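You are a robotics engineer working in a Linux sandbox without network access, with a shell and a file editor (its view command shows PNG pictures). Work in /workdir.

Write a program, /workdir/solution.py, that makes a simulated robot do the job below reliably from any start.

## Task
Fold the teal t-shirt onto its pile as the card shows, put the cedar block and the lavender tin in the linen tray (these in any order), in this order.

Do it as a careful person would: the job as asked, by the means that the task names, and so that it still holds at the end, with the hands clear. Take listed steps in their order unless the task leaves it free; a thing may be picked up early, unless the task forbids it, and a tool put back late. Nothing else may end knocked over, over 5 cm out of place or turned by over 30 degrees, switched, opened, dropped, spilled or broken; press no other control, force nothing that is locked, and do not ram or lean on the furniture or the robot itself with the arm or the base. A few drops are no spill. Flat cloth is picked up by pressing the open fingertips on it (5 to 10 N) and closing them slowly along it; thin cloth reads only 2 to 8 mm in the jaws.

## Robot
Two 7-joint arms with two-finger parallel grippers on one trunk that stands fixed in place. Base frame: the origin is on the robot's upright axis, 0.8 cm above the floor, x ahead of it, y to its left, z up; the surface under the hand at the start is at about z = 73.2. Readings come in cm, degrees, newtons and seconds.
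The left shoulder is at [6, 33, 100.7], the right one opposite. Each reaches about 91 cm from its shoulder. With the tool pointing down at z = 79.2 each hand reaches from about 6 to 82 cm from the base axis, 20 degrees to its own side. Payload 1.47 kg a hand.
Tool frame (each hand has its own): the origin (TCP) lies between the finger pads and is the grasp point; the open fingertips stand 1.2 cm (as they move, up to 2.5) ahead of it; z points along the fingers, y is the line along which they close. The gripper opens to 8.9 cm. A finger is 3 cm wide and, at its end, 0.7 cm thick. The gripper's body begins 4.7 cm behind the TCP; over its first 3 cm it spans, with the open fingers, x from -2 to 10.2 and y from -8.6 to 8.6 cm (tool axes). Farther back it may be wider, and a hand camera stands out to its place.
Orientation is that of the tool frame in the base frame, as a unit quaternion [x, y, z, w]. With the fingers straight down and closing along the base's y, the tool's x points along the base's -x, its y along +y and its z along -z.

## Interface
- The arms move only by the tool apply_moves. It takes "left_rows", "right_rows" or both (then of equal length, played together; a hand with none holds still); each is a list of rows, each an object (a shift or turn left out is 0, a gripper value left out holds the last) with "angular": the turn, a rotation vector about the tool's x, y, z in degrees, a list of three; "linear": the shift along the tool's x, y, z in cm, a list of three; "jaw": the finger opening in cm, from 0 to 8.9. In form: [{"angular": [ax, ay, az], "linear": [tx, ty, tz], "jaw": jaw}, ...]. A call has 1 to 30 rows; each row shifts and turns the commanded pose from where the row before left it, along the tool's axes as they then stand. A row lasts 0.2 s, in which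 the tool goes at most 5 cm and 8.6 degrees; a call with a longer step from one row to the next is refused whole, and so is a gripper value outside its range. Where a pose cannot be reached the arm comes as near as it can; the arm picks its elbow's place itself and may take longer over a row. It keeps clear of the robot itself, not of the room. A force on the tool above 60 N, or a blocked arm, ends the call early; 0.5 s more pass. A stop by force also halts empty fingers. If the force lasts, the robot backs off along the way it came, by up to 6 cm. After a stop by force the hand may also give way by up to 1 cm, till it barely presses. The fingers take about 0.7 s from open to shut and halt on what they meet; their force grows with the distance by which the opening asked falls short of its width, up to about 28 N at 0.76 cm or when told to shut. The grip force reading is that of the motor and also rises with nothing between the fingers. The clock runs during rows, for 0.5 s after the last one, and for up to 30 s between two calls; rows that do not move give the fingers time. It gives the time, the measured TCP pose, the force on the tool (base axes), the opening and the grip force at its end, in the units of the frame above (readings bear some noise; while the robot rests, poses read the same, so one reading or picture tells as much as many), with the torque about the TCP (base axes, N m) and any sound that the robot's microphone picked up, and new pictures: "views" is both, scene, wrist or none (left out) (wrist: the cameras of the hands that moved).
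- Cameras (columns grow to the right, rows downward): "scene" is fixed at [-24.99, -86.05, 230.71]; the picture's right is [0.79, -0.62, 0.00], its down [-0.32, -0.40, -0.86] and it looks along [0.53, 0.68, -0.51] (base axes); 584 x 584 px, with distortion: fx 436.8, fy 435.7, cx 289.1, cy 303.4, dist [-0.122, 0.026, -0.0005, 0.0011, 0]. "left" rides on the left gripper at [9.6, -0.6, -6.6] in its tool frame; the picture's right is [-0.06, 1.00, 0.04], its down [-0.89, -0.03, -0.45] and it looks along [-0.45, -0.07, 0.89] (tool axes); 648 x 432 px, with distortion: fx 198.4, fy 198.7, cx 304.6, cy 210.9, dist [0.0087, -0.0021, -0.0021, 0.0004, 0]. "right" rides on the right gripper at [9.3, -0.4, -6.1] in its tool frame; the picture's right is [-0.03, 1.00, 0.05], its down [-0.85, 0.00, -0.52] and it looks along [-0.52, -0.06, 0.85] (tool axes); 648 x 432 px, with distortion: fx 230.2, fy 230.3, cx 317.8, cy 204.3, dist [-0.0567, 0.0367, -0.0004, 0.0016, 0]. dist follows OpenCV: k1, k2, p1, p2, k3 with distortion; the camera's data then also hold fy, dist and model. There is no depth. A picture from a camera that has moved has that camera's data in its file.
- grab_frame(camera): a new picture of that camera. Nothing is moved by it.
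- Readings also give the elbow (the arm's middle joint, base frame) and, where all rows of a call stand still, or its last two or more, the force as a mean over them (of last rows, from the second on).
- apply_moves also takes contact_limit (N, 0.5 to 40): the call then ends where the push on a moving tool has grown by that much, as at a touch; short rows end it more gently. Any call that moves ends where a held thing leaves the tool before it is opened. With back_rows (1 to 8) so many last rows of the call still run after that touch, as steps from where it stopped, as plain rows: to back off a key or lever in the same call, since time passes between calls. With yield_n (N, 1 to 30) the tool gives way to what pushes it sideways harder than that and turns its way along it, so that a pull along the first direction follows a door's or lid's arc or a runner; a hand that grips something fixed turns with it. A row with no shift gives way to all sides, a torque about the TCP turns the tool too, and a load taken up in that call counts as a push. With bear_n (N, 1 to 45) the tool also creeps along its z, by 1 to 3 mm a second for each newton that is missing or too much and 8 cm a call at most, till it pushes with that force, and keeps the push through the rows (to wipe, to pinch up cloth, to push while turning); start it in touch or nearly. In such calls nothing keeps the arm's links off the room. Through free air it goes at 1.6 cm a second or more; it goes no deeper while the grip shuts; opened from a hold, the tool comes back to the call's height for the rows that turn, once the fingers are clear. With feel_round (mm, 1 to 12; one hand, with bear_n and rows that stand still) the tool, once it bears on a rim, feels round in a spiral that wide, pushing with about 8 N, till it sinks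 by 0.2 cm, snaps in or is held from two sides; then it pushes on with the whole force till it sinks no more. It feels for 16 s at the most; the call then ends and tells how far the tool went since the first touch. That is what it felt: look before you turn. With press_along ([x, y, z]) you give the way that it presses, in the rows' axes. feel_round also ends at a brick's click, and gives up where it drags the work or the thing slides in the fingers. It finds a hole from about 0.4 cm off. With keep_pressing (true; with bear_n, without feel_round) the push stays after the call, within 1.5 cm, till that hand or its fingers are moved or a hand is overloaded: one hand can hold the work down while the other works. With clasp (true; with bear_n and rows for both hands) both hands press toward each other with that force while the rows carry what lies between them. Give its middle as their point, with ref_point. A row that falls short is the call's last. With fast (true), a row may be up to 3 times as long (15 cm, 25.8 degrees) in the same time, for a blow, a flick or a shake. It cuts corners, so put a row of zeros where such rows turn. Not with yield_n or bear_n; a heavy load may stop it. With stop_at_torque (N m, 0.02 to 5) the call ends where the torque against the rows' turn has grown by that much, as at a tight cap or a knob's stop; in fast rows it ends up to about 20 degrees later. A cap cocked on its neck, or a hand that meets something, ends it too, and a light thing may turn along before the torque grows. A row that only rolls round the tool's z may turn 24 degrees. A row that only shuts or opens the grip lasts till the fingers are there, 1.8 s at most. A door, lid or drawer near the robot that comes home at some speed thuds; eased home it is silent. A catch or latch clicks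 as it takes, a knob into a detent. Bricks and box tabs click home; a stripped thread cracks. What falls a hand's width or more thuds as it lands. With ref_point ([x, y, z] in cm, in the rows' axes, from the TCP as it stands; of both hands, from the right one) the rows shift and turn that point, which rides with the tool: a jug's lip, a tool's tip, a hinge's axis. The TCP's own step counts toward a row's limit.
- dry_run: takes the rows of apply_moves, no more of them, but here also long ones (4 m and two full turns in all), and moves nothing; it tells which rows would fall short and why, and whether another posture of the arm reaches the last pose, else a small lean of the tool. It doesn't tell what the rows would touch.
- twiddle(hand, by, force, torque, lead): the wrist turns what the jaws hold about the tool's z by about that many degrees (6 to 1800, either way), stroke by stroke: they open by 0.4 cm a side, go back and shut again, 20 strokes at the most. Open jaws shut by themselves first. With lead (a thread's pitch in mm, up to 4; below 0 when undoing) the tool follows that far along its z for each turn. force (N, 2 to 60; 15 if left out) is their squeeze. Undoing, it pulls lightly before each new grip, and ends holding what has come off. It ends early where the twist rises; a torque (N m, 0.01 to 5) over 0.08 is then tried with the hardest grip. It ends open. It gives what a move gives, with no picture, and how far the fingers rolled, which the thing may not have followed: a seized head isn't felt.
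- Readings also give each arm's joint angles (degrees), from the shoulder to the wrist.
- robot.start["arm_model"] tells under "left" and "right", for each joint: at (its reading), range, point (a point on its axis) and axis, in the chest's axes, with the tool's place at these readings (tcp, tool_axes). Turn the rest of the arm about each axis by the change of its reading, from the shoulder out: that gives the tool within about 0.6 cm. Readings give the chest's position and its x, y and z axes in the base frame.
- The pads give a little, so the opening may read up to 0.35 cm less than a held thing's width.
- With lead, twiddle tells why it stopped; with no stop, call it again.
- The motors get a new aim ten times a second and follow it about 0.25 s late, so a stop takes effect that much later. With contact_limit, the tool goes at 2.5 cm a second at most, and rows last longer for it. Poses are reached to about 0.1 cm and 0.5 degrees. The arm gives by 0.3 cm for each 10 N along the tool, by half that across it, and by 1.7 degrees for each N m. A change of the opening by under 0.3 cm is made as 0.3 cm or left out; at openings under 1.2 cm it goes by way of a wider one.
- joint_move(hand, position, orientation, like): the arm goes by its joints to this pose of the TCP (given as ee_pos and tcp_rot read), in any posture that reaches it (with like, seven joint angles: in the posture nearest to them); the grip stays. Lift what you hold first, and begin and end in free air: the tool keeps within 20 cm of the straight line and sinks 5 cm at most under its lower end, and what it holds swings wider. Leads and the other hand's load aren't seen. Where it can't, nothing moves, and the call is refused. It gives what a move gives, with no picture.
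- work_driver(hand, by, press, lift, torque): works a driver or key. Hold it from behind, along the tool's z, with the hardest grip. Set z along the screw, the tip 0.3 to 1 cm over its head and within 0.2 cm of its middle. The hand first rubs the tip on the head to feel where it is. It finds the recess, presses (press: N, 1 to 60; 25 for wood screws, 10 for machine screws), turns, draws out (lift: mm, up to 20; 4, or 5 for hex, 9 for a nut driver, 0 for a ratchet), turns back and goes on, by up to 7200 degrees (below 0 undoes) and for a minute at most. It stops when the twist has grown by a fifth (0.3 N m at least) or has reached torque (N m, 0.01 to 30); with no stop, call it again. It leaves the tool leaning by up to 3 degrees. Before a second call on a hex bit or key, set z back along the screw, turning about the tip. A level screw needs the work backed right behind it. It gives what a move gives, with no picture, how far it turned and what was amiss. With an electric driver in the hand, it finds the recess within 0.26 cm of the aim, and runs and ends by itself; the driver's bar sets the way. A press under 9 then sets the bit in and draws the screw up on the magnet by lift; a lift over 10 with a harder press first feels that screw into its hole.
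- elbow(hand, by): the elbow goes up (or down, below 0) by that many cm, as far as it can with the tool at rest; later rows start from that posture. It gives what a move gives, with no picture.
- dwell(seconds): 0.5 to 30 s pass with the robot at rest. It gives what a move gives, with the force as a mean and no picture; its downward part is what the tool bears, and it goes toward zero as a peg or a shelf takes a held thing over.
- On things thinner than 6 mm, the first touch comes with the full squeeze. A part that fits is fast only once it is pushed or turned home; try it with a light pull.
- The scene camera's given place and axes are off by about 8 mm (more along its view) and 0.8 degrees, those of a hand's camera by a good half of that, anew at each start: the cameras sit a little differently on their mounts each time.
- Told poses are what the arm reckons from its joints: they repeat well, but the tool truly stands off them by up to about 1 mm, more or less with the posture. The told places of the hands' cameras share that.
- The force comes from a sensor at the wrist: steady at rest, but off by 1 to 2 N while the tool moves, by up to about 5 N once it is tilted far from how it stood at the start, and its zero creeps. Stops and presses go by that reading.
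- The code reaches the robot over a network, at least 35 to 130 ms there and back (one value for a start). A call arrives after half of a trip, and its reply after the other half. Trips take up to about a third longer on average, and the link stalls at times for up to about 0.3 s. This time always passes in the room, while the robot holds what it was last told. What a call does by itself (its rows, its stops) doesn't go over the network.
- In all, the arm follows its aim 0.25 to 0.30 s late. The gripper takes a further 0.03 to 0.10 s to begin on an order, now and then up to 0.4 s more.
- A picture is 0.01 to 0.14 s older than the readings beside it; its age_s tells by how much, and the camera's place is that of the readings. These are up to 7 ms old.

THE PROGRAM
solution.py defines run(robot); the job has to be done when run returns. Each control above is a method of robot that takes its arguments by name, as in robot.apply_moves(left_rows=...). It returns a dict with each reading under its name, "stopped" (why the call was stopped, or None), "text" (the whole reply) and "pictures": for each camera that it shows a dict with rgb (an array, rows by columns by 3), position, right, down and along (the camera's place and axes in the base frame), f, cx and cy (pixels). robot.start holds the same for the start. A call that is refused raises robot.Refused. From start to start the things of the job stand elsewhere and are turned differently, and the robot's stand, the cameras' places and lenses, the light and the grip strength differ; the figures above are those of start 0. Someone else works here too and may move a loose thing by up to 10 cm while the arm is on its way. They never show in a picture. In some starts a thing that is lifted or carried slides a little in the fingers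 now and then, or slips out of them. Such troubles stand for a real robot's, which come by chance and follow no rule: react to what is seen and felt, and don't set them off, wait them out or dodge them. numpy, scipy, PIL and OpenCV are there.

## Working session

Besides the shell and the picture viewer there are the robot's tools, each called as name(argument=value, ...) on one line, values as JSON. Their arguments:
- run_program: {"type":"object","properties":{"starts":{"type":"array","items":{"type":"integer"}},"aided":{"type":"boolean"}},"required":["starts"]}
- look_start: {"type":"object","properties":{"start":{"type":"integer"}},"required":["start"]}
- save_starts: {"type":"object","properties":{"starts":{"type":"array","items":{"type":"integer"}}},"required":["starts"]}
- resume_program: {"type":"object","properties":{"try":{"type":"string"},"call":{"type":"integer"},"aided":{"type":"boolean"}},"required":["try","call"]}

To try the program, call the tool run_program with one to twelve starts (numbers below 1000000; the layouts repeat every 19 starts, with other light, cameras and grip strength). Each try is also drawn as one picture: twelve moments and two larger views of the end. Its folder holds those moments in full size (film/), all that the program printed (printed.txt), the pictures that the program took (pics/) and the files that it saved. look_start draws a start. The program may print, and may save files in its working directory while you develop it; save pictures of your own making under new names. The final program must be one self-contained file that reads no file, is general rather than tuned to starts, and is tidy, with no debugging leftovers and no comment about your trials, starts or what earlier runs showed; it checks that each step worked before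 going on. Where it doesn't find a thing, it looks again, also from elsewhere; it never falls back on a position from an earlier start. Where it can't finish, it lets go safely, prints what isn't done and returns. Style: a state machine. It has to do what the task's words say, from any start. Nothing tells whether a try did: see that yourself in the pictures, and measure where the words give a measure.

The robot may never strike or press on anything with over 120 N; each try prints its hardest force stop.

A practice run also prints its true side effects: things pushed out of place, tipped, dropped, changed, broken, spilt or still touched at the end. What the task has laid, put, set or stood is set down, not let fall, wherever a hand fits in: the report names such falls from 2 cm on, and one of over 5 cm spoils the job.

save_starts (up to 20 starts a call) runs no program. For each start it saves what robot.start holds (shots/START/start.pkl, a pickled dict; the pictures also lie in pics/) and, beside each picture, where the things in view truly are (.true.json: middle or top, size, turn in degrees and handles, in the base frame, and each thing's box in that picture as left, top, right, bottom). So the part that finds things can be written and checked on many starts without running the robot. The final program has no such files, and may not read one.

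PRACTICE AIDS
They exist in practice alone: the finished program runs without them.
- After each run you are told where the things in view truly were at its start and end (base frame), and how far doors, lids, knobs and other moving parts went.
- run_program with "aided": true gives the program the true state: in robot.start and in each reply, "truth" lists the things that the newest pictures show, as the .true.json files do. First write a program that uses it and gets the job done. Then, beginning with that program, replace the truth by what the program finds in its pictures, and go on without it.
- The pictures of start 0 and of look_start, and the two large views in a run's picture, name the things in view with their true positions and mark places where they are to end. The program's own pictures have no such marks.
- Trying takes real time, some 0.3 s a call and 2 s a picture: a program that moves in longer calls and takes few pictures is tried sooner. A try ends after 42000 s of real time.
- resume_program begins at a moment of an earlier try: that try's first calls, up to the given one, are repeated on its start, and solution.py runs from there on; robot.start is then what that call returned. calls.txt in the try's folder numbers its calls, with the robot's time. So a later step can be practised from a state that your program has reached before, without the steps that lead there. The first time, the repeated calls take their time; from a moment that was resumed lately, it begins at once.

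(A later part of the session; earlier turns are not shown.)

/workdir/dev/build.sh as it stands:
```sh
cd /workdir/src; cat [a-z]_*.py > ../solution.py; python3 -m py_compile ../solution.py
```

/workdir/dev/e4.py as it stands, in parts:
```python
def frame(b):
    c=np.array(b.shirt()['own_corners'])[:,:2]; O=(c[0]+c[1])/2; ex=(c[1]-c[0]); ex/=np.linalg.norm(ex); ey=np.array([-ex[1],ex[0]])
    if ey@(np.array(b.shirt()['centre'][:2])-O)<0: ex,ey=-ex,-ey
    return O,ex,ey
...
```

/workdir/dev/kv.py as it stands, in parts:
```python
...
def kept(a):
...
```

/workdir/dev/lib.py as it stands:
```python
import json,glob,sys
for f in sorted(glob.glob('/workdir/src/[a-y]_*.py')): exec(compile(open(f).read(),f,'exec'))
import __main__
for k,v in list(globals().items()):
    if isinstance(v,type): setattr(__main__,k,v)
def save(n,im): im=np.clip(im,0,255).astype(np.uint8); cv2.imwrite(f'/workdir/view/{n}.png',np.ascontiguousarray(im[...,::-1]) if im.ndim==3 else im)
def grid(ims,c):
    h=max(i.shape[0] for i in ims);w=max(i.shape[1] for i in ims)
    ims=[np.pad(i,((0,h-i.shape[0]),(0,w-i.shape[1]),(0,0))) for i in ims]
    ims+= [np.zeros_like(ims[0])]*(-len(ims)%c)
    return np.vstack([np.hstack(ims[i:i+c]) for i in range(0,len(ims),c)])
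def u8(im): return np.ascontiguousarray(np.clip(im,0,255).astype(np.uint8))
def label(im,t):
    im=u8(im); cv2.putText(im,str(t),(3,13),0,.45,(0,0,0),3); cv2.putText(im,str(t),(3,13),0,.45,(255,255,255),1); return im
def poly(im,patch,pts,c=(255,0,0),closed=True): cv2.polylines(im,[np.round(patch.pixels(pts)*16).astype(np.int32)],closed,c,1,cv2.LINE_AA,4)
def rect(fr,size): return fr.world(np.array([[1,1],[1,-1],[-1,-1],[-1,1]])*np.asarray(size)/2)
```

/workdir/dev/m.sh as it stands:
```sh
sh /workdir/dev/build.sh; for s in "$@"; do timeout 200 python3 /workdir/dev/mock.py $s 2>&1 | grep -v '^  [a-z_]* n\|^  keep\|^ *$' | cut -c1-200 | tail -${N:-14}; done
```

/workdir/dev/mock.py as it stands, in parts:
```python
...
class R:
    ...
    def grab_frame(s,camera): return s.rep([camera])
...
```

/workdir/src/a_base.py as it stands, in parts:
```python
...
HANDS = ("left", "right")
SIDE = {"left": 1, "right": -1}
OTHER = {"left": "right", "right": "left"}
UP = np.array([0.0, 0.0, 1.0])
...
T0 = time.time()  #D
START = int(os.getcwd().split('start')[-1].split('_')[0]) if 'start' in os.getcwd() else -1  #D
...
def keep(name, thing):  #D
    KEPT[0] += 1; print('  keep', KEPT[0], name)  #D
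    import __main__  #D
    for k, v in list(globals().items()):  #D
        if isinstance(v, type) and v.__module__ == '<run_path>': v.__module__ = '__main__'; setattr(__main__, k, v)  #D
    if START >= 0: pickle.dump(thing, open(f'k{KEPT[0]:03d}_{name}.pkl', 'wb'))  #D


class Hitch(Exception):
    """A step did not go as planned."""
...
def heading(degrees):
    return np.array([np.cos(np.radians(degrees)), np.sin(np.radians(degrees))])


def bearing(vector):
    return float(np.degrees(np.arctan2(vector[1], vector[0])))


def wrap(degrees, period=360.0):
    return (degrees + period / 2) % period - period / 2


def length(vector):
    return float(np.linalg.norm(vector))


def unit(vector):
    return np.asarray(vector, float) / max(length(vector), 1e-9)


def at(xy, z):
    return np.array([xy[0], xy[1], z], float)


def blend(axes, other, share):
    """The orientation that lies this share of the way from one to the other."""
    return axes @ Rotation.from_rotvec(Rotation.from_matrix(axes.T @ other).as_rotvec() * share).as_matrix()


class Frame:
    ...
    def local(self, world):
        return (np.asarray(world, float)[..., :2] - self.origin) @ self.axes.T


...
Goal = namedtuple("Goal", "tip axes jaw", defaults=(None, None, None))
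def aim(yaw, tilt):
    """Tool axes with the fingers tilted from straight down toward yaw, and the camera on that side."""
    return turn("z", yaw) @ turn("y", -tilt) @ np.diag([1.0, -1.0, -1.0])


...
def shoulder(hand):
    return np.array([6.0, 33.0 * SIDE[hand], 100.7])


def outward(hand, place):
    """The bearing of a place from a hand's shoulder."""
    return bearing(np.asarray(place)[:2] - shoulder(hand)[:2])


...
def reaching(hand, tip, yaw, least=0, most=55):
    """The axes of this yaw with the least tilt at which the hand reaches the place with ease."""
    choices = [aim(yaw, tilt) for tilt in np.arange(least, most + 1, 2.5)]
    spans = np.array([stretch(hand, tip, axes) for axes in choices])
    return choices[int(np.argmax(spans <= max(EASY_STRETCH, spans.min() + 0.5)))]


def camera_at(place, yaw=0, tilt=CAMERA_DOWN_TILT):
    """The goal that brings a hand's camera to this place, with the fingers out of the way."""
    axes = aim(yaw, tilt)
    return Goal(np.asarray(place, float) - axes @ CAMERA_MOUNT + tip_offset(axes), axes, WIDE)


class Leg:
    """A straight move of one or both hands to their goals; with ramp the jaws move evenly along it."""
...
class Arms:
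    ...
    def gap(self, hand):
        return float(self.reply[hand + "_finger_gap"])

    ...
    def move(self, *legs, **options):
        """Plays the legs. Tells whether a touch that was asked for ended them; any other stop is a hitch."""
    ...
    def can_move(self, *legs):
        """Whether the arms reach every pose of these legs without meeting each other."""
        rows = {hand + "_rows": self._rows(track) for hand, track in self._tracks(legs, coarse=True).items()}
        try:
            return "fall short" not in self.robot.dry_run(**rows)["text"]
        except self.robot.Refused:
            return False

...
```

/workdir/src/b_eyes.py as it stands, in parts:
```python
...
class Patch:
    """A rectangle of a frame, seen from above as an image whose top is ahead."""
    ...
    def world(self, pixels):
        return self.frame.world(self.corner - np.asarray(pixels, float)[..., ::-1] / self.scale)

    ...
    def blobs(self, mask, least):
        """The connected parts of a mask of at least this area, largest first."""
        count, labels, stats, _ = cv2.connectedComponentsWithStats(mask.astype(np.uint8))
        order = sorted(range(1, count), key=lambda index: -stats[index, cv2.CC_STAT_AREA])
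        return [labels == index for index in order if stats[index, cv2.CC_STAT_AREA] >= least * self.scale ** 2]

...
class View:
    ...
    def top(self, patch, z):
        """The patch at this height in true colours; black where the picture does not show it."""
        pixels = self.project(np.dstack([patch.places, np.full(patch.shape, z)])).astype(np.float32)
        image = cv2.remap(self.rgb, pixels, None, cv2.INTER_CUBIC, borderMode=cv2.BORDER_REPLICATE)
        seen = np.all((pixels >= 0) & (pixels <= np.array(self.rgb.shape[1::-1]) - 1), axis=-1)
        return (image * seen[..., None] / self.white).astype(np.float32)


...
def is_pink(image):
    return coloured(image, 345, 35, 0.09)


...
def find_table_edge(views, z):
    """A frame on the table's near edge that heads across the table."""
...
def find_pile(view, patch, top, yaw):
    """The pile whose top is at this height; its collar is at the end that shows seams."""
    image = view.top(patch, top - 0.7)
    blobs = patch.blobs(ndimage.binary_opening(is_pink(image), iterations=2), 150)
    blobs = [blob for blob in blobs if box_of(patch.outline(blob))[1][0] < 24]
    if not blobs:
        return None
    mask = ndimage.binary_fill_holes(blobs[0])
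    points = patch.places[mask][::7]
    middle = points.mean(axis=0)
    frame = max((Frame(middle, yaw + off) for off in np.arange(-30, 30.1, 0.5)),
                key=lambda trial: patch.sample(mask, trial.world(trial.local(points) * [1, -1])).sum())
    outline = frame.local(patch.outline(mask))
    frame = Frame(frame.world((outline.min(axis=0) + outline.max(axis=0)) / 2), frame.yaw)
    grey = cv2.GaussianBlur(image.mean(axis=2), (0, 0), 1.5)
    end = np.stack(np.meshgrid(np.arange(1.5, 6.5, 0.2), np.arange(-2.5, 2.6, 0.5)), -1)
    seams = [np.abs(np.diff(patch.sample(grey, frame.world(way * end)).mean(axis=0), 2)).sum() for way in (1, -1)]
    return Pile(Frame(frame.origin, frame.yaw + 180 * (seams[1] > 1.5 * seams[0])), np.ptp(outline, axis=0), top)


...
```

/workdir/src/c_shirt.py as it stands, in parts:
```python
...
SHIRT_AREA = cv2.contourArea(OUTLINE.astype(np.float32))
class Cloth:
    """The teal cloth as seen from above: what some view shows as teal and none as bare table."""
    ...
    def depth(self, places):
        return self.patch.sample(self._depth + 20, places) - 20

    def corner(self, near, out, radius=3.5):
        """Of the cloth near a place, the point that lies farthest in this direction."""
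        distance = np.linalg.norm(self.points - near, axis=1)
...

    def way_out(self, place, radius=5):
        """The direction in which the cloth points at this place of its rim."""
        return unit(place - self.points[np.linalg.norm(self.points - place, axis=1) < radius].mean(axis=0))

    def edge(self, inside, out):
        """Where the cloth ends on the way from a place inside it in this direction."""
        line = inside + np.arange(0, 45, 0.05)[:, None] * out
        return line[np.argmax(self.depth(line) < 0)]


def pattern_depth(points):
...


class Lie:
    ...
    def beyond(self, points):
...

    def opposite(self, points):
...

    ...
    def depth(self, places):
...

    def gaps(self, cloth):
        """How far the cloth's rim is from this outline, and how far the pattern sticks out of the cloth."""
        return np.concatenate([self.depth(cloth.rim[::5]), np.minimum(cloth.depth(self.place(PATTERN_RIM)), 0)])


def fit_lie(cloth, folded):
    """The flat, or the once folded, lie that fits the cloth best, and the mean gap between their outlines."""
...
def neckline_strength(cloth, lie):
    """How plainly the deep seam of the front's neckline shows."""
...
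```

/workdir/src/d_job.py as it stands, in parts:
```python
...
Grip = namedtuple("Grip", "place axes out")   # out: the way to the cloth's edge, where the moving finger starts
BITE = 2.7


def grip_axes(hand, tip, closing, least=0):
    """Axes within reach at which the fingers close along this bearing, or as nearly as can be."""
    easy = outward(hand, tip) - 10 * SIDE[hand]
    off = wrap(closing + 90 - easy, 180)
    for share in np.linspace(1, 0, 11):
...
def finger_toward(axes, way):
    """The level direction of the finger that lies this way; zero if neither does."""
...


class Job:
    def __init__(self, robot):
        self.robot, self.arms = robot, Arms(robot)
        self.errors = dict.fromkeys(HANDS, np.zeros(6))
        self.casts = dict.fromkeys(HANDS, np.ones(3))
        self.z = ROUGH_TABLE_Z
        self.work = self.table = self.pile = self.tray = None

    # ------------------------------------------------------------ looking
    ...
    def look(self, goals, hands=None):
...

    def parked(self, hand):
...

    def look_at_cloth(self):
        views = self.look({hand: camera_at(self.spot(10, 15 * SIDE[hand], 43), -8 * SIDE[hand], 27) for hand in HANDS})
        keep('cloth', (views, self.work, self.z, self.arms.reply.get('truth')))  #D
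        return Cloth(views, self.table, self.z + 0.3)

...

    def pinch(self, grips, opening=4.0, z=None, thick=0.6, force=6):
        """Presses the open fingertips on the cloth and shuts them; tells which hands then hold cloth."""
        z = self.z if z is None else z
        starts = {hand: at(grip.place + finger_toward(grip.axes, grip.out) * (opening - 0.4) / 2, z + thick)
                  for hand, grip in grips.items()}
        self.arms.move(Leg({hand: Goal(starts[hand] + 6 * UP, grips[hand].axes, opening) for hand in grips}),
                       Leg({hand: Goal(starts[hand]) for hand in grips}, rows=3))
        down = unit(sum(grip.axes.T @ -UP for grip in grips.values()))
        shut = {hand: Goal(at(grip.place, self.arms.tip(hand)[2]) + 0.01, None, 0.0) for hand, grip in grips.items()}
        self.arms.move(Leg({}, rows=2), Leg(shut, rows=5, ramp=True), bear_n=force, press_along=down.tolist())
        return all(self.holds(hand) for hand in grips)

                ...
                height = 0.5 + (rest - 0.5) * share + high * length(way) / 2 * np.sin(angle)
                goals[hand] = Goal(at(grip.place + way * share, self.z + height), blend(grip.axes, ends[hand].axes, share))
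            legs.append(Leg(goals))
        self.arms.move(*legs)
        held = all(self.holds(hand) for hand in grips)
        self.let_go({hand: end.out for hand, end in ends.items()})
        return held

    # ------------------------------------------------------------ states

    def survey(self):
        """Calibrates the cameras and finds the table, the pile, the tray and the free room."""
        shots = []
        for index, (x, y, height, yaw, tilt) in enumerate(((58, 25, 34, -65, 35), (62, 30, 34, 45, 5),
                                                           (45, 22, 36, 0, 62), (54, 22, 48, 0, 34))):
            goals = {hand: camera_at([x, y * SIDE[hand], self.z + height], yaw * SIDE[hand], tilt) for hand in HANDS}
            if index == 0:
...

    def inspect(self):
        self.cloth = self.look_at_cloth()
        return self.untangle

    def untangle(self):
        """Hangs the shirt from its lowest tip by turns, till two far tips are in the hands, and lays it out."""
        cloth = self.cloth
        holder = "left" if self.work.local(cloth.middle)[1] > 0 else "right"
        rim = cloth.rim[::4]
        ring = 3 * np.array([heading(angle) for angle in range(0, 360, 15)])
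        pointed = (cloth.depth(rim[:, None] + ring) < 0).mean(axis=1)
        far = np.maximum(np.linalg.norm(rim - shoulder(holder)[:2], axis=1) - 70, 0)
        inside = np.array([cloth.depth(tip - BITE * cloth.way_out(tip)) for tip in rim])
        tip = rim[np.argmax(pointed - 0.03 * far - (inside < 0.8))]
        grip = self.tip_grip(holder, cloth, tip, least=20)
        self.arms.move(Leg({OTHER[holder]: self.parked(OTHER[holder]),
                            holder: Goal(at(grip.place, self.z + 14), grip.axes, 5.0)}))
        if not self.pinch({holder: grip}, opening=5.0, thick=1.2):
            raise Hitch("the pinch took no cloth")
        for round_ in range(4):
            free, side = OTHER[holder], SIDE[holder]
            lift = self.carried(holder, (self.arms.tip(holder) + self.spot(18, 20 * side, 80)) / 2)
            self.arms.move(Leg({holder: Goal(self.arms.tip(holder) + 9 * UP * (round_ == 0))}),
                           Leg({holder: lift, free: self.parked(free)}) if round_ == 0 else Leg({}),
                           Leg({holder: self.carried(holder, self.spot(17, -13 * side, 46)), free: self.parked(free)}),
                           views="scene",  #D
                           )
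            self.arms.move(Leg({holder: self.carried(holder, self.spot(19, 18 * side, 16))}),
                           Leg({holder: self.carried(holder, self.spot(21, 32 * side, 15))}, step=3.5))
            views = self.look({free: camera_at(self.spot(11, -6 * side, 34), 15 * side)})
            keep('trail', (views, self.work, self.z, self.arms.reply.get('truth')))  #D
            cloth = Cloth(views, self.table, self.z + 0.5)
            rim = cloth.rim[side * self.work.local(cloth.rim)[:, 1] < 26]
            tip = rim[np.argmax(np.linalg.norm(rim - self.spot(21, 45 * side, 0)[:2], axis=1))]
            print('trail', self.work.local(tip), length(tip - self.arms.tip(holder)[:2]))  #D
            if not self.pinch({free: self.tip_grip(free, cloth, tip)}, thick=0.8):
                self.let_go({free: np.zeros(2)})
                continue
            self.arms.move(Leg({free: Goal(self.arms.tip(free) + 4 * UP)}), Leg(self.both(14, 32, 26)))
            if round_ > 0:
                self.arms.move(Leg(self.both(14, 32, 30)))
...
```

```bash
cd /workdir/src
python3 - <<'E'
s=open('b_eyes.py').read()
s=s.replace('''    blobs = patch.blobs(ndimage.binary_opening(is_pink(image), iterations=2), 150)
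''','''    blobs = patch.blobs(ndimage.binary_opening(ndimage.binary_fill_holes(is_pink(image)), iterations=2), 150)
''')
open('b_eyes.py','w').write(s)
s=open('d_job.py').read()
s=s.replace("camera_at(self.spot(10, 15 * SIDE[hand], 43), -8 * SIDE[hand], 27)","camera_at(self.spot(11, 14 * SIDE[hand], 43), self.work.yaw, 38)")
s=s.replace('''BITE = 2.7
''','''BITE = 2.7
SHOULDER = np.array([31.5, 12.0]), unit([0.89, 0.46])     # a point of the outline and the way out there
HEM_CORNER = np.array([0.0, 13.3]), unit([-1, 1])
CUFF = np.array([26.3, 21.0]), unit([0, 1])
HEM_AHEAD = 2.5             # how far from the table's edge the spread shirt's hem lies
FOLD_LINE = np.array([(0, 6.7), (33.4, 7.8)])
''')
s=s.replace('''class Job:''','''def mirrored(point, line):
    along = unit(line[1] - line[0])
    return 2 * (line[0] + along * ((point - line[0]) @ along)) - point


def leaning(axes, toward, degrees):
    """These axes with the fingers swung toward a bearing."""
    return Rotation.from_rotvec(at(heading(toward - 90), 0) * degrees, degrees=True).as_matrix() @ axes


class Job:''')
a=s.index("    def pinch("); b=s.index("    # ------------------------------------------------------------ states")
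s=s[:a]+'''    def approach(self, grips, opening=4.0, thick=0.6):
        """The legs that bring the open fingers down on the cloth."""
        starts = {hand: at(grip.place + finger_toward(grip.axes, grip.out) * (opening - 0.4) / 2, self.z + thick)
                  for hand, grip in grips.items()}
        return [Leg({hand: Goal(starts[hand] + 6 * UP, grips[hand].axes, opening) for hand in grips}),
                Leg({hand: Goal(starts[hand]) for hand in grips}, rows=3)]

    def pinch(self, grips, opening=4.0, thick=0.6):
        """Presses the open fingertips on the cloth and shuts them; tells whether each hand then holds cloth."""
        self.arms.move(*self.approach(grips, opening, thick))
        down = unit(sum(grip.axes.T @ -UP for grip in grips.values()))
        shut = {hand: Goal(at(grip.place, self.arms.tip(hand)[2]) + 0.01, None, 0.0) for hand, grip in grips.items()}
        self.arms.move(Leg({}, rows=2), Leg(shut, rows=5, ramp=True), bear_n=6, press_along=down.tolist())
        return self.holding(grips)

    def holding(self, hands):
        return all(0.06 < self.arms.gap(hand) < 2.5 for hand in hands)

    def carry(self, hands, *legs, **options):
        self.arms.move(*legs, **options)
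        if not self.holding(hands):
            raise Hitch("the cloth is not in the fingers")

    def letting_go(self, ends, tips, opening=3.0, sweep=2.0):
        """The legs that open the fingers toward the cloth's edge, stroke the pinched bit out that way and lift."""
        opened, swept, lifted = {}, {}, {}
        for hand, end in ends.items():
            tip = tips[hand] + at(finger_toward(end.axes, end.out), 0) * (opening - 0.4) / 2
            opened[hand] = Goal(tip + 0.05 * UP, None, opening)
            swept[hand] = Goal(tip + at(unit(end.out) * sweep, 0.3))
            lifted[hand] = Goal(tip + at(unit(end.out) * sweep * 1.25, 6))
        return [Leg(opened, rows=3, ramp=True), Leg(swept, rows=2), Leg(lifted)]

    def let_go(self, ways, opening=3.0, sweep=2.0):
        ends = {hand: Grip(None, self.arms.axes(hand), way) for hand, way in ways.items()}
        self.arms.move(*self.letting_go(ends, {hand: self.arms.tip(hand) for hand in ways}, opening, sweep))

    def carried(self, hand, tip, least=30):
        return Goal(tip, reaching(hand, tip, outward(hand, tip) - 10 * SIDE[hand], least, 80))

    def both(self, ahead, left, height, span, yaw=0.0):
        """Goals for the two hands that hold the cloth between them, across a heading."""
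        goals = {}
        for hand in HANDS:
            way = SIDE[hand] * heading(yaw + 90)
            tip = self.spot(*(np.array([ahead, left]) + way * span / 2), height)
            goals[hand] = self.carried(hand, tip, 30 - 25 * way[0])
        return goals

    def tip_grip(self, hand, cloth, tip, bite=BITE, least=0):
        out = cloth.way_out(tip)
        place = tip - bite * out
        return Grip(place, grip_axes(hand, at(place, self.z), bearing(out), least), out)

    def arc(self, grips, ends, rest):
        """The legs that carry pinched cloth over to the end grips, at this height over the table."""
        count = max(8, int(max(length(ends[hand].place - grips[hand].place) for hand in grips) / 2.5))
        legs = []
        for angle in np.linspace(0, np.pi, count + 1)[1:]:
            share, goals = (1 - np.cos(angle)) / 2, {}
            for hand, grip in grips.items():
                way = ends[hand].place - grip.place
                height = 0.5 + (rest - 0.5) * share + 0.85 * length(way) / 2 * np.sin(angle)
                goals[hand] = Goal(at(grip.place + way * share, self.z + height),
                                   blend(grip.axes, ends[hand].axes, share), 0.0)
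            legs.append(Leg(goals))
        return legs

'''+s[b:]
s=s[:s.index("    def inspect(")]+'''    def inspect(self):
        """Sees how the shirt lies and chooses what brings it nearer to lying spread, face down, hem near."""
        self.cloth = cloth = self.look_at_cloth()
        self.lie = None
        if cloth.area < 0.45 * SHIRT_AREA:
            return self.untangle
        lie, misfit = fit_lie(cloth, folded=False)
        flat = misfit < 0.4
        print('flat misfit', round(misfit, 2), 'max', np.abs(lie.gaps(cloth)).max().round(1), 'at', self.work.local(lie.frame.origin), round(wrap(lie.frame.yaw - self.work.yaw)))  #D
        if misfit > 0.9:
            lie, misfit = fit_lie(cloth, folded=True)
            print('folded misfit', round(misfit, 2), lie.values)  #D
            if misfit > 0.7:
                return self.untangle
        self.lie = lie
        neck = np.array([30.0, 0])
        self.face_down = None
        if lie.is_bare(neck):
            self.face_down = (neckline_strength(cloth, lie) < 0.05) == (lie.beyond(neck) < 0)
            print('neck', round(neckline_strength(cloth, lie), 3), 'face down', self.face_down)  #D
        ahead, left = self.work.local(lie.frame.origin)
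        placed = 0 < ahead < 7 and abs(left) < 6 and abs(wrap(lie.frame.yaw - self.work.yaw)) < 12
        if flat and placed and self.face_down:
            return self.fold_sides
        for mark in (SHOULDER, HEM_CORNER):
            if all(self.is_free(mark[0] * [1, side]) for side in (1, -1)):
                self.mark = mark
                return self.spread
        return self.untangle

    def is_free(self, point):
        """Whether this point of the outline is on the cloth's rim, with no other layer on or under it."""
        return self.lie.is_bare(point) and abs(self.cloth.depth(self.lie.place(point))) < 2.5

    def untangle(self):
        """Hangs the shirt from its lowest tip by turns, till two far tips are in the hands, and lays it out."""
        cloth = self.cloth
        holder = "left" if self.work.local(cloth.middle)[1] > 0 else "right"
        rim = cloth.rim[::4]
        merit = cloth.pointedness(rim) - 0.03 * np.maximum(np.linalg.norm(rim - shoulder(holder)[:2], axis=1) - 70, 0)
        for point in [mark[0] * [1, side] for mark in (CUFF, HEM_CORNER) for side in (1, -1)]:
            if self.lie and self.is_free(point):
                merit += np.linalg.norm(rim - self.lie.place(point), axis=1) < 3
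        grip = self.tip_grip(holder, cloth, rim[np.argmax(merit)], least=20)
        self.arms.move(Leg({OTHER[holder]: self.parked(OTHER[holder]),
                            holder: Goal(at(grip.place, self.z + 14), grip.axes, 5.0)}))
        self.pinch({holder: grip}, opening=5.0, thick=1.2)
        self.carry([holder], Leg({holder: self.carried(holder, self.arms.tip(holder) + 9 * UP)}),
                   Leg({holder: self.carried(holder, self.spot(20, self.work.local(grip.place)[1], 38))}))
        for round_ in range(4):
            free, side = OTHER[holder], SIDE[holder]
            self.carry([holder],
                       Leg({holder: self.carried(holder, self.spot(17, -13 * side, 46)), free: self.parked(free)}),
                       Leg({}, rows=2),
                       Leg({holder: self.carried(holder, self.spot(19, 18 * side, 16))}),
                       Leg({holder: self.carried(holder, self.spot(21, 30 * side, 14))}, step=3.5))
            views = self.look({free: camera_at(self.spot(11, -6 * side, 34), 15 * side, 36)})
            keep('trail', (views, self.work, self.z, self.arms.reply.get('truth')))  #D
            cloth = Cloth(views, self.table, self.z + 0.5)
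            rim = cloth.rim[side * self.work.local(cloth.rim)[:, 1] < 24][::2]
            tip = rim[np.argmax(np.linalg.norm(rim - self.spot(21, 45 * side, 0)[:2], axis=1) + 12 * cloth.pointedness(rim))]
            print('trail', self.work.local(tip), round(length(tip - self.arms.tip(holder)[:2]), 1))  #D
            if not self.pinch({free: self.tip_grip(free, cloth, tip)}, thick=0.8):
                self.let_go({free: np.zeros(2)})
                continue
            self.carry(HANDS, Leg({free: Goal(self.arms.tip(free) + 4 * UP)}), Leg(self.both(14, 0, 32, 26)))
            if round_ > 0:
                self.carry(HANDS, Leg(self.both(14, 0, 32, 44)), contact_limit=3)
                span = length(self.arms.tip("left") - self.arms.tip("right"))
                print('span', round(span, 1))  #D
                if span > 36 or round_ == 3:
                    span -= 3
                    self.carry(HANDS, Leg(self.both(0, 2, 32, span)), Leg(self.both(0, 2, 25, span), rows=2),
                               Leg(self.both(29, 2.5, 1.2, span), step=3.5))
                    self.let_go({hand: SIDE[hand] * self.work.left for hand in HANDS}, sweep=0)
                    return self.inspect
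            self.arms.move(Leg({holder: Goal(self.arms.tip(holder) + 0.1 * UP, None, 5.0)}, rows=2))
            holder = free
        raise Hitch("no two far tips were found")

    def spread(self):
        """Lifts the shirt by its shoulders or hem and draws it flat.

        It lands face down if each hand holds its own side of it. Where the arms would have to cross for that,
        it is laid crosswise first, so that the hands can change places.
        """
        lie, cloth, (point, normal) = self.lie, self.cloth, self.mark
        rims = [lie.place(point * [1, side]) for side in (1, -1)]
        outs = [unit(lie.place((point + 0.1 * normal) * [1, side]) - rim) for side, rim in zip((1, -1), rims)]
        rims = [cloth.edge(rim - 4 * out, out) if self.mark is not HEM_CORNER else cloth.corner(rim, out)
                for rim, out in zip(rims, outs)]
        easy = (0, 1) if rims[0][1] > rims[1][1] else (1, 0)
        proper = easy if self.face_down is None else (0, 1) if self.face_down else (1, 0)

        def choices():
            for order in (proper, proper[::-1]):
                across = unit(rims[order[0]] - rims[order[1]])
                for skew, tilt in ((15, 35), (30, 50), (45, 55)) if across[1] > -0.45 else ():
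                    grips = {}
                    for hand, index in zip(HANDS, order):
                        rim, out, away = rims[index], outs[index], SIDE[hand] * across
                        least = tilt if away[0] < -0.5 else 0 if away[0] > 0.5 else 20
                        axes = grip_axes(hand, at(rim, self.z), 90 - skew * SIDE[hand], least)
                        place = rim - out * (2.0 + (BITE - 2.0) * abs(axes[:2, 1] @ out) + 0.6 * (self.mark is HEM_CORNER))
                        grips[hand] = Grip(place, axes, unit(out + away))
                    if self.arms.can_move(*self.approach(grips)):
                        yield order, grips

        order, grips = next(choices(), (None, None))
        if not grips:
            return self.untangle
        across = grips["left"].place - grips["right"].place
        span, now = length(across), wrap(bearing(across) - 90 - self.work.yaw)
        span = min(span, 2 * point[1] - 1.5)
        print('spread', point, 'proper', order == proper, 'span', round(span, 1), 'yaw', round(now))  #D
        if not self.pinch(grips):
            raise Hitch("a pinch took no cloth")
        held = self.work.local(grips["left"].place + grips["right"].place - self.work.origin) / 2
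        middle = self.work.local(cloth.middle)
        self.carry(HANDS, Leg({hand: Goal(at(grip.place, self.z + 3)) for hand, grip in grips.items()}),
                   Leg(self.both(*(held + middle) / 2, 20, span, now)), Leg(self.both(17, 0, 38, span, 0.7 * now)),
                   views="scene",  #D
                   )
        hang = 30 if self.mark is not HEM_CORNER else 33
        if order != proper:
            way = np.array([0, -1.0 if self.work.origin[1] > 0 else 1.0])
            yaw, end = 85 * (np.sign(now) or 1), np.array([19, 12 * way[1]])
        elif self.mark is not HEM_CORNER:
            way, yaw, end = np.array([1.0, 0]), 0, np.array([HEM_AHEAD + point[0] - 2.2, 0])
        else:
            way, yaw, end = np.array([-1.0, 0]), 0, np.array([HEM_AHEAD + 2, 0])
        path = [(hang + 3, hang + 5), (hang + 3, hang - 1), (0.45 * hang, 0.5 * hang), (2.5, 2), (0, 0.8)]
        legs = [Leg(self.both(*(end - back * way), height, span, yaw), rows=2, step=3.5) for back, height in path]
        self.carry(HANDS, Leg(self.both(*(end - 0.6 * hang * way), hang + 7, span, (0.7 * now + yaw) / 2)), legs[0],
                   views="scene",  #D
                   )
        self.carry(HANDS, *legs[1:])
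        self.let_go({hand: unit(way + SIDE[hand] * heading(yaw + 90)) @ self.work.axes for hand in HANDS}, sweep=1.5)
        return self.inspect

    def fold_sides(self):
        """Folds each side with its sleeve in over the back."""
        shirt = self.lie.frame
        for side, rest in ((-1, 1.0), (1, 1.3)):
            out, line = side * shirt.left, shirt.world(FOLD_LINE * [1, side])
            cuff = self.cloth.corner(shirt.world(CUFF[0] * [1, side]), out)
            hem = self.cloth.corner(shirt.world(HEM_CORNER[0] * [1, side]), unit(out - shirt.ahead))
            places = cuff - BITE * out - 0.9 * shirt.ahead, hem - BITE * out + 1.6 * shirt.ahead
            handy = "left" if places[0][1] + shirt.origin[1] > 0 else "right"

            def choices():
                for tilt, near_skew, far_skew in ((35, 30, 12), (50, 30, 20), (50, 15, 30), (55, 40, 35)):
                    for far in (handy, OTHER[handy]):
                        grips, ends = {}, {}
                        for hand, place, skews, least in ((far, places[0], (far_skew / 2, far_skew), 0),
                                                          (OTHER[far], places[1], (near_skew, near_skew), tilt)):
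                            for plan, spot, skew, way in zip((grips, ends), (place, mirrored(place, line) + 0.5 * out),
                                                             skews, (out, -out)):
                                axes = grip_axes(hand, at(spot, self.z), bearing(out) - skew * SIDE[hand], least)
                                plan[hand] = Grip(spot, axes, way)
                        tips = {hand: at(end.place, self.z + rest) for hand, end in ends.items()}
                        if self.arms.can_move(*self.approach(grips), *self.arc(grips, ends, rest),
                                              *self.letting_go(ends, tips)):
                            print('side', side, 'far', far, tilt, near_skew, far_skew)  #D
                            yield grips, ends

            grips, ends = next(choices(), (None, None))
            if not grips:
                raise Hitch("the arms find no way to fold this side")
            if not self.pinch(grips):
                raise Hitch("a pinch took no cloth")
            self.carry(HANDS, *self.arc(grips, ends, rest))
            self.let_go(dict.fromkeys(HANDS, -out))
            self.cloth = self.look_at_cloth()
        return self.fold_hem

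    def fold_hem(self):
        """Draws the shirt nearer by its hem and lays the hem on the collar."""
        shirt, cloth = self.lie.frame, self.cloth
        collar = shirt.local(cloth.rim)[:, 0].max()
        pull = np.clip(shirt.world([collar, 0])[0] - 78, 0, 10)
        grips, drawn, ends = {}, {}, {}
        for hand in HANDS:
            out = SIDE[hand] * shirt.left
            hem = shirt.local(cloth.edge(shirt.world([10, 4.5 * SIDE[hand]]), -shirt.ahead))[0]
            place = cloth.edge(shirt.world([hem + 3, 0]), out) - 2.4 * out - 1.2 * shirt.ahead
            for plan, shift, way in ((grips, 0, out), (drawn, -pull, out), (ends, collar - hem - 5.6 - pull, out)):
                spot = place + shift * shirt.ahead
                plan[hand] = Grip(spot, grip_axes(hand, at(spot, self.z), bearing(out) - 20 * SIDE[hand], 30), way)
        if not self.pinch(grips, thick=1.0):
            raise Hitch("a pinch took no cloth")
        self.carry(HANDS, Leg({hand: Goal(at(grip.place, self.z + 1.2)) for hand, grip in grips.items()}),
                   Leg({hand: Goal(at(grip.place, self.z + 1.5), grip.axes) for hand, grip in drawn.items()}, step=2.5),
                   Leg({}), *self.arc(drawn, ends, 2.2),
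                   views="both",  #D
                   )
        self.let_go({hand: unit(end.out + shirt.ahead) for hand, end in ends.items()}, sweep=1.5)
        self.cloth = self.look_at_cloth()
        return self.stack

    def stack(self):
        """Takes the folded shirt by its fold, turns it face up and lays it on the pile."""
        shirt, cloth, pile, hand = self.lie.frame, self.cloth, self.pile.frame, "right"
        outline = shirt.local(cloth.rim)
        crease = cloth.edge(cloth.middle, -shirt.ahead)
        hang = outline[:, 0].max() - shirt.local(crease)[0] - 3
        print('packet', np.ptp(outline, axis=0))  #D
        place = crease + 3 * shirt.ahead
        self.arms.move(Leg({OTHER[hand]: self.parked(OTHER[hand])}))
        sense = 1 if outward(hand, place) > 0 else -1
        first, last = shirt.yaw + 90 * sense, pile.yaw - 90 * sense
        if not self.pinch({hand: Grip(place, reaching(hand, at(place, self.z), first), -shirt.ahead)}, 5.0, 1.5):
            raise Hitch("a pinch took no cloth")
        high = at(place + 3 * shirt.ahead, self.z + hang + 3)
        middle = at([56, (place[1] + pile.origin[1]) / 2], self.pile.top + hang + 5)
        self.carry([hand], Leg({hand: Goal(high, reaching(hand, high, first))}, step=3),
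                   views="both",  #D
                   )
        front = self.pile.size[0] / 2
        self.carry([hand], Leg({hand: Goal(middle, aim((first + last) / 2, 15))}),
                   Leg({hand: Goal(at(pile.world([front - 2, 0]), self.pile.top + hang + 3), leaning(aim(last, 0), pile.yaw, 25))}),
                   views="both",  #D
                   )
        self.robot.grab_frame(camera='left')  #D
        self.carry([hand], *[Leg({hand: Goal(at(pile.world([front - hang * np.sin(angle), 0]), self.pile.top + 1 + (hang - 1) * np.cos(angle)),
                                             leaning(aim(last, 0), pile.yaw, 25 + 20 * np.sin(angle)))})
                             for angle in np.radians(np.arange(10, 91, 10))],
                   views="both",  #D
                   )
        tip = self.arms.tip(hand)
        self.arms.move(Leg({hand: Goal(tip + 0.5 * UP, None, 3.0)}, rows=3, ramp=True),
                       Leg({hand: Goal(tip + at(-5 * pile.ahead, 1.5))}, rows=3), Leg({hand: Goal(tip + at(-7 * pile.ahead, 10))}))
        views = self.look({hand: camera_at(at(pile.world([-2, 0]), self.z + 32), pile.yaw)})
        keep('final', (views, self.work, self.pile.top + 1, self.robot.grab_frame(camera=hand).get('truth')))  #D
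        return None

    def recover(self):
        """Lays down what the hands hold and lifts them."""
        low = {hand: Goal(self.arms.tip(hand) + 0.5 * UP, None, 3.5) for hand in HANDS}
        self.arms.move(Leg(low, rows=3), Leg({hand: self.carried(hand, goal.tip + [-2, 0, 7]) for hand, goal in low.items()}))
        return self.inspect


'''
open('d_job.py','w').write(s)
s=open('c_shirt.py').read()
s=s.replace('''    def edge(self, inside, out):''','''    def pointedness(self, places):
        """How good a tip the rim makes at each of these places: sharp, but with enough cloth to pinch."""
        ring = 3 * np.array([heading(angle) for angle in range(0, 360, 10)])
        flesh = np.array([self.depth(place - 2.7 * self.way_out(place)) for place in places])
        return (self.depth(places[:, None] + ring) < 0).mean(axis=1) - 0.5 * (flesh < 0.6)

    def edge(self, inside, out):''')
s=s.replace("self.points[np.linalg.norm(self.points - place, axis=1) < radius].mean(axis=0))","points[np.linalg.norm(points - place, axis=1) < radius].mean(axis=0))").replace('''of its rim."""
''','''of its rim."""
        points = self.points[::7]
''')
s=s.replace('''    def gaps(self, cloth):''','''    def is_bare(self, point):
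        """Whether the fold leaves this point of the pattern clear of the other part."""
        return abs(self.beyond(point)) > 1.5 and pattern_depth(self.opposite(point)) < -2.0

    def gaps(self, cloth):''')
open('c_shirt.py','w').write(s)
E
cat > z_dev.py <<'E'
def run(robot):
    global SHOULDER
    import traceback
    j = Job(robot); state = j.survey; n = 0
    try:
        while state and n < 16 and time.time() - T0 < 1300:
            print('STATE', state.__name__, 't', j.arms.reply['time_s']); n += 1
            try:
                was, state = state, state()
                if was == j.inspect and START in (11, 30): state = j.fold_sides if n == 2 else None
                if was == j.inspect and START in (49, 68, 87):
                    if n > 5 or not j.lie: break
                    j.face_down = None; state = j.spread
                    j.mark = {49: SHOULDER, 68: (np.array([28.8, 17.0]), SHOULDER[1]), 87: HEM_CORNER}[START]
            except Hitch as e:
                print('HITCH', e); state = j.recover
    except Exception as e:
        print('CRASH', traceback.format_exc(-3))
    print(' ' * 2500)
E
N=12 sh ../dev/m.sh 0 11; cd ../dev; python3 - <<'E'
from kv import *
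(n,(shots,views,T)),=kept('10_13/survey'); e=find_table_edge(views[:2],74.4); pa=Patch(e,(0,42),(-70,65),4)
t=views[0].top(pa,78); print(find_pile(views[0],pa,78.8,e.yaw)); save('a',grid([u8(t),u8(t*is_pink(t)[...,None])],2))
E
```

```text
span 44.0
STATE inspect t 266.90000000000015
STATE untangle t 269.20000000000016
trail [31.8 18. ] 16.1
trail [36.  33.6] 65.3
span 44.0
STATE inspect t 315.4
STATE untangle t 317.7
trail [31.8 18. ] 16.1
trail [36.  33.6] 65.3
span 44.0
STATE inspect t 363.8999999999998
STATE survey t 0
errors {'left': [-0.0, 0.0, 0.0, -0.0, -0.0, -0.0], 'right': [-0.0, 0.0, 0.0, 0.01, 0.0, -0.01]}
z 73.7 work [ 48.6 -14.6] -3.0 free 52.8 pile [ 60.2 -55.8] -5.5 [16.7 15.3]
STATE inspect t 24.6
flat misfit 0.11 max 0.7 at [2.4 5.5] -4
neck 0.128 face down False
STATE fold_sides t 27.3
side -1 far right 35 30 12
side 1 far right 35 30 12
STATE fold_hem t 50.29999999999999
STATE stack t 62.399999999999984
packet [35.3 42.7]
None
```

View /workdir/view/a.png

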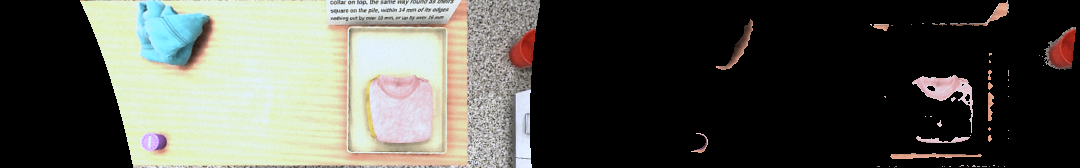

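```bash
cd /workdir/src
python3 - <<'E'
s=open('b_eyes.py').read()
s=s.replace('''        return (image * seen[..., None] / self.white).astype(np.float32)
''','''        levels = np.arange(256.0)[:, None, None]
        balance = levels / self.white ** (1 - (levels / 255) ** 10)      # what is overexposed stays so
        return cv2.LUT(image, balance.astype(np.float32)) * seen[..., None]
''')
open('b_eyes.py','w').write(s)
E
cd ../dev; python3 - <<'E'
from kv import *
for n,(shots,views,T) in kept('10_*/survey'):
    z=[o for o in T if 'tin' in o['name']][0]['foot_top_z'][0]
    e=find_table_edge(views[:2],z); pa=Patch(e,(0,42),(-70,65),4); p=find_pile(views[0],pa,z+4.4,e.yaw); print(n,p and (p.frame.origin,p.frame.yaw,p.size))
E
cp -r ../runs/009_start11 ../runs/009_start87; cp -r ../runs/009_start11 ../runs/009_start106; N=6 sh m.sh 87 106
```

```text
0/01_survey (array([ 63.2, -32.1]), 1.5, array([17.3, 15.5]))
1/01_survey (array([ 60.5, -47.2]), 2.5, array([17.6, 15.9]))
2/01_survey (array([ 62. , -42.5]), -5.0, array([17.1, 15.8]))
5/01_survey (array([ 68. , -26.9]), 5.5, array([17.3, 15.5]))
7/01_survey (array([ 61.6, -44.9]), -8.0, array([17. , 15.6]))
11/01_survey (array([ 59.4, -53.7]), -5.0, array([17.2, 15.7]))
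13/01_survey (array([ 60.7, -38.8]), -1.0, array([17.2, 15.1]))
30/01_survey (array([ 59.6, -53.5]), -5.5, array([17.2, 15.9]))
neck 0.126 face down False
STATE spread t 44.400000000000006
spread [ 0.  13.3] proper True span 22.3 yaw -4
STATE inspect t 59.6
flat misfit 0.12 max 0.7 at [2.4 5.5] -4
neck 0.126 face down False
neck 0.126 face down False
STATE spread t 138.30000000000007
spread [31.5 12. ] proper False span 21.7 yaw -4
STATE inspect t 154.30000000000004
flat misfit 0.12 max 0.7 at [2.4 5.5] -4
neck 0.126 face down False
```

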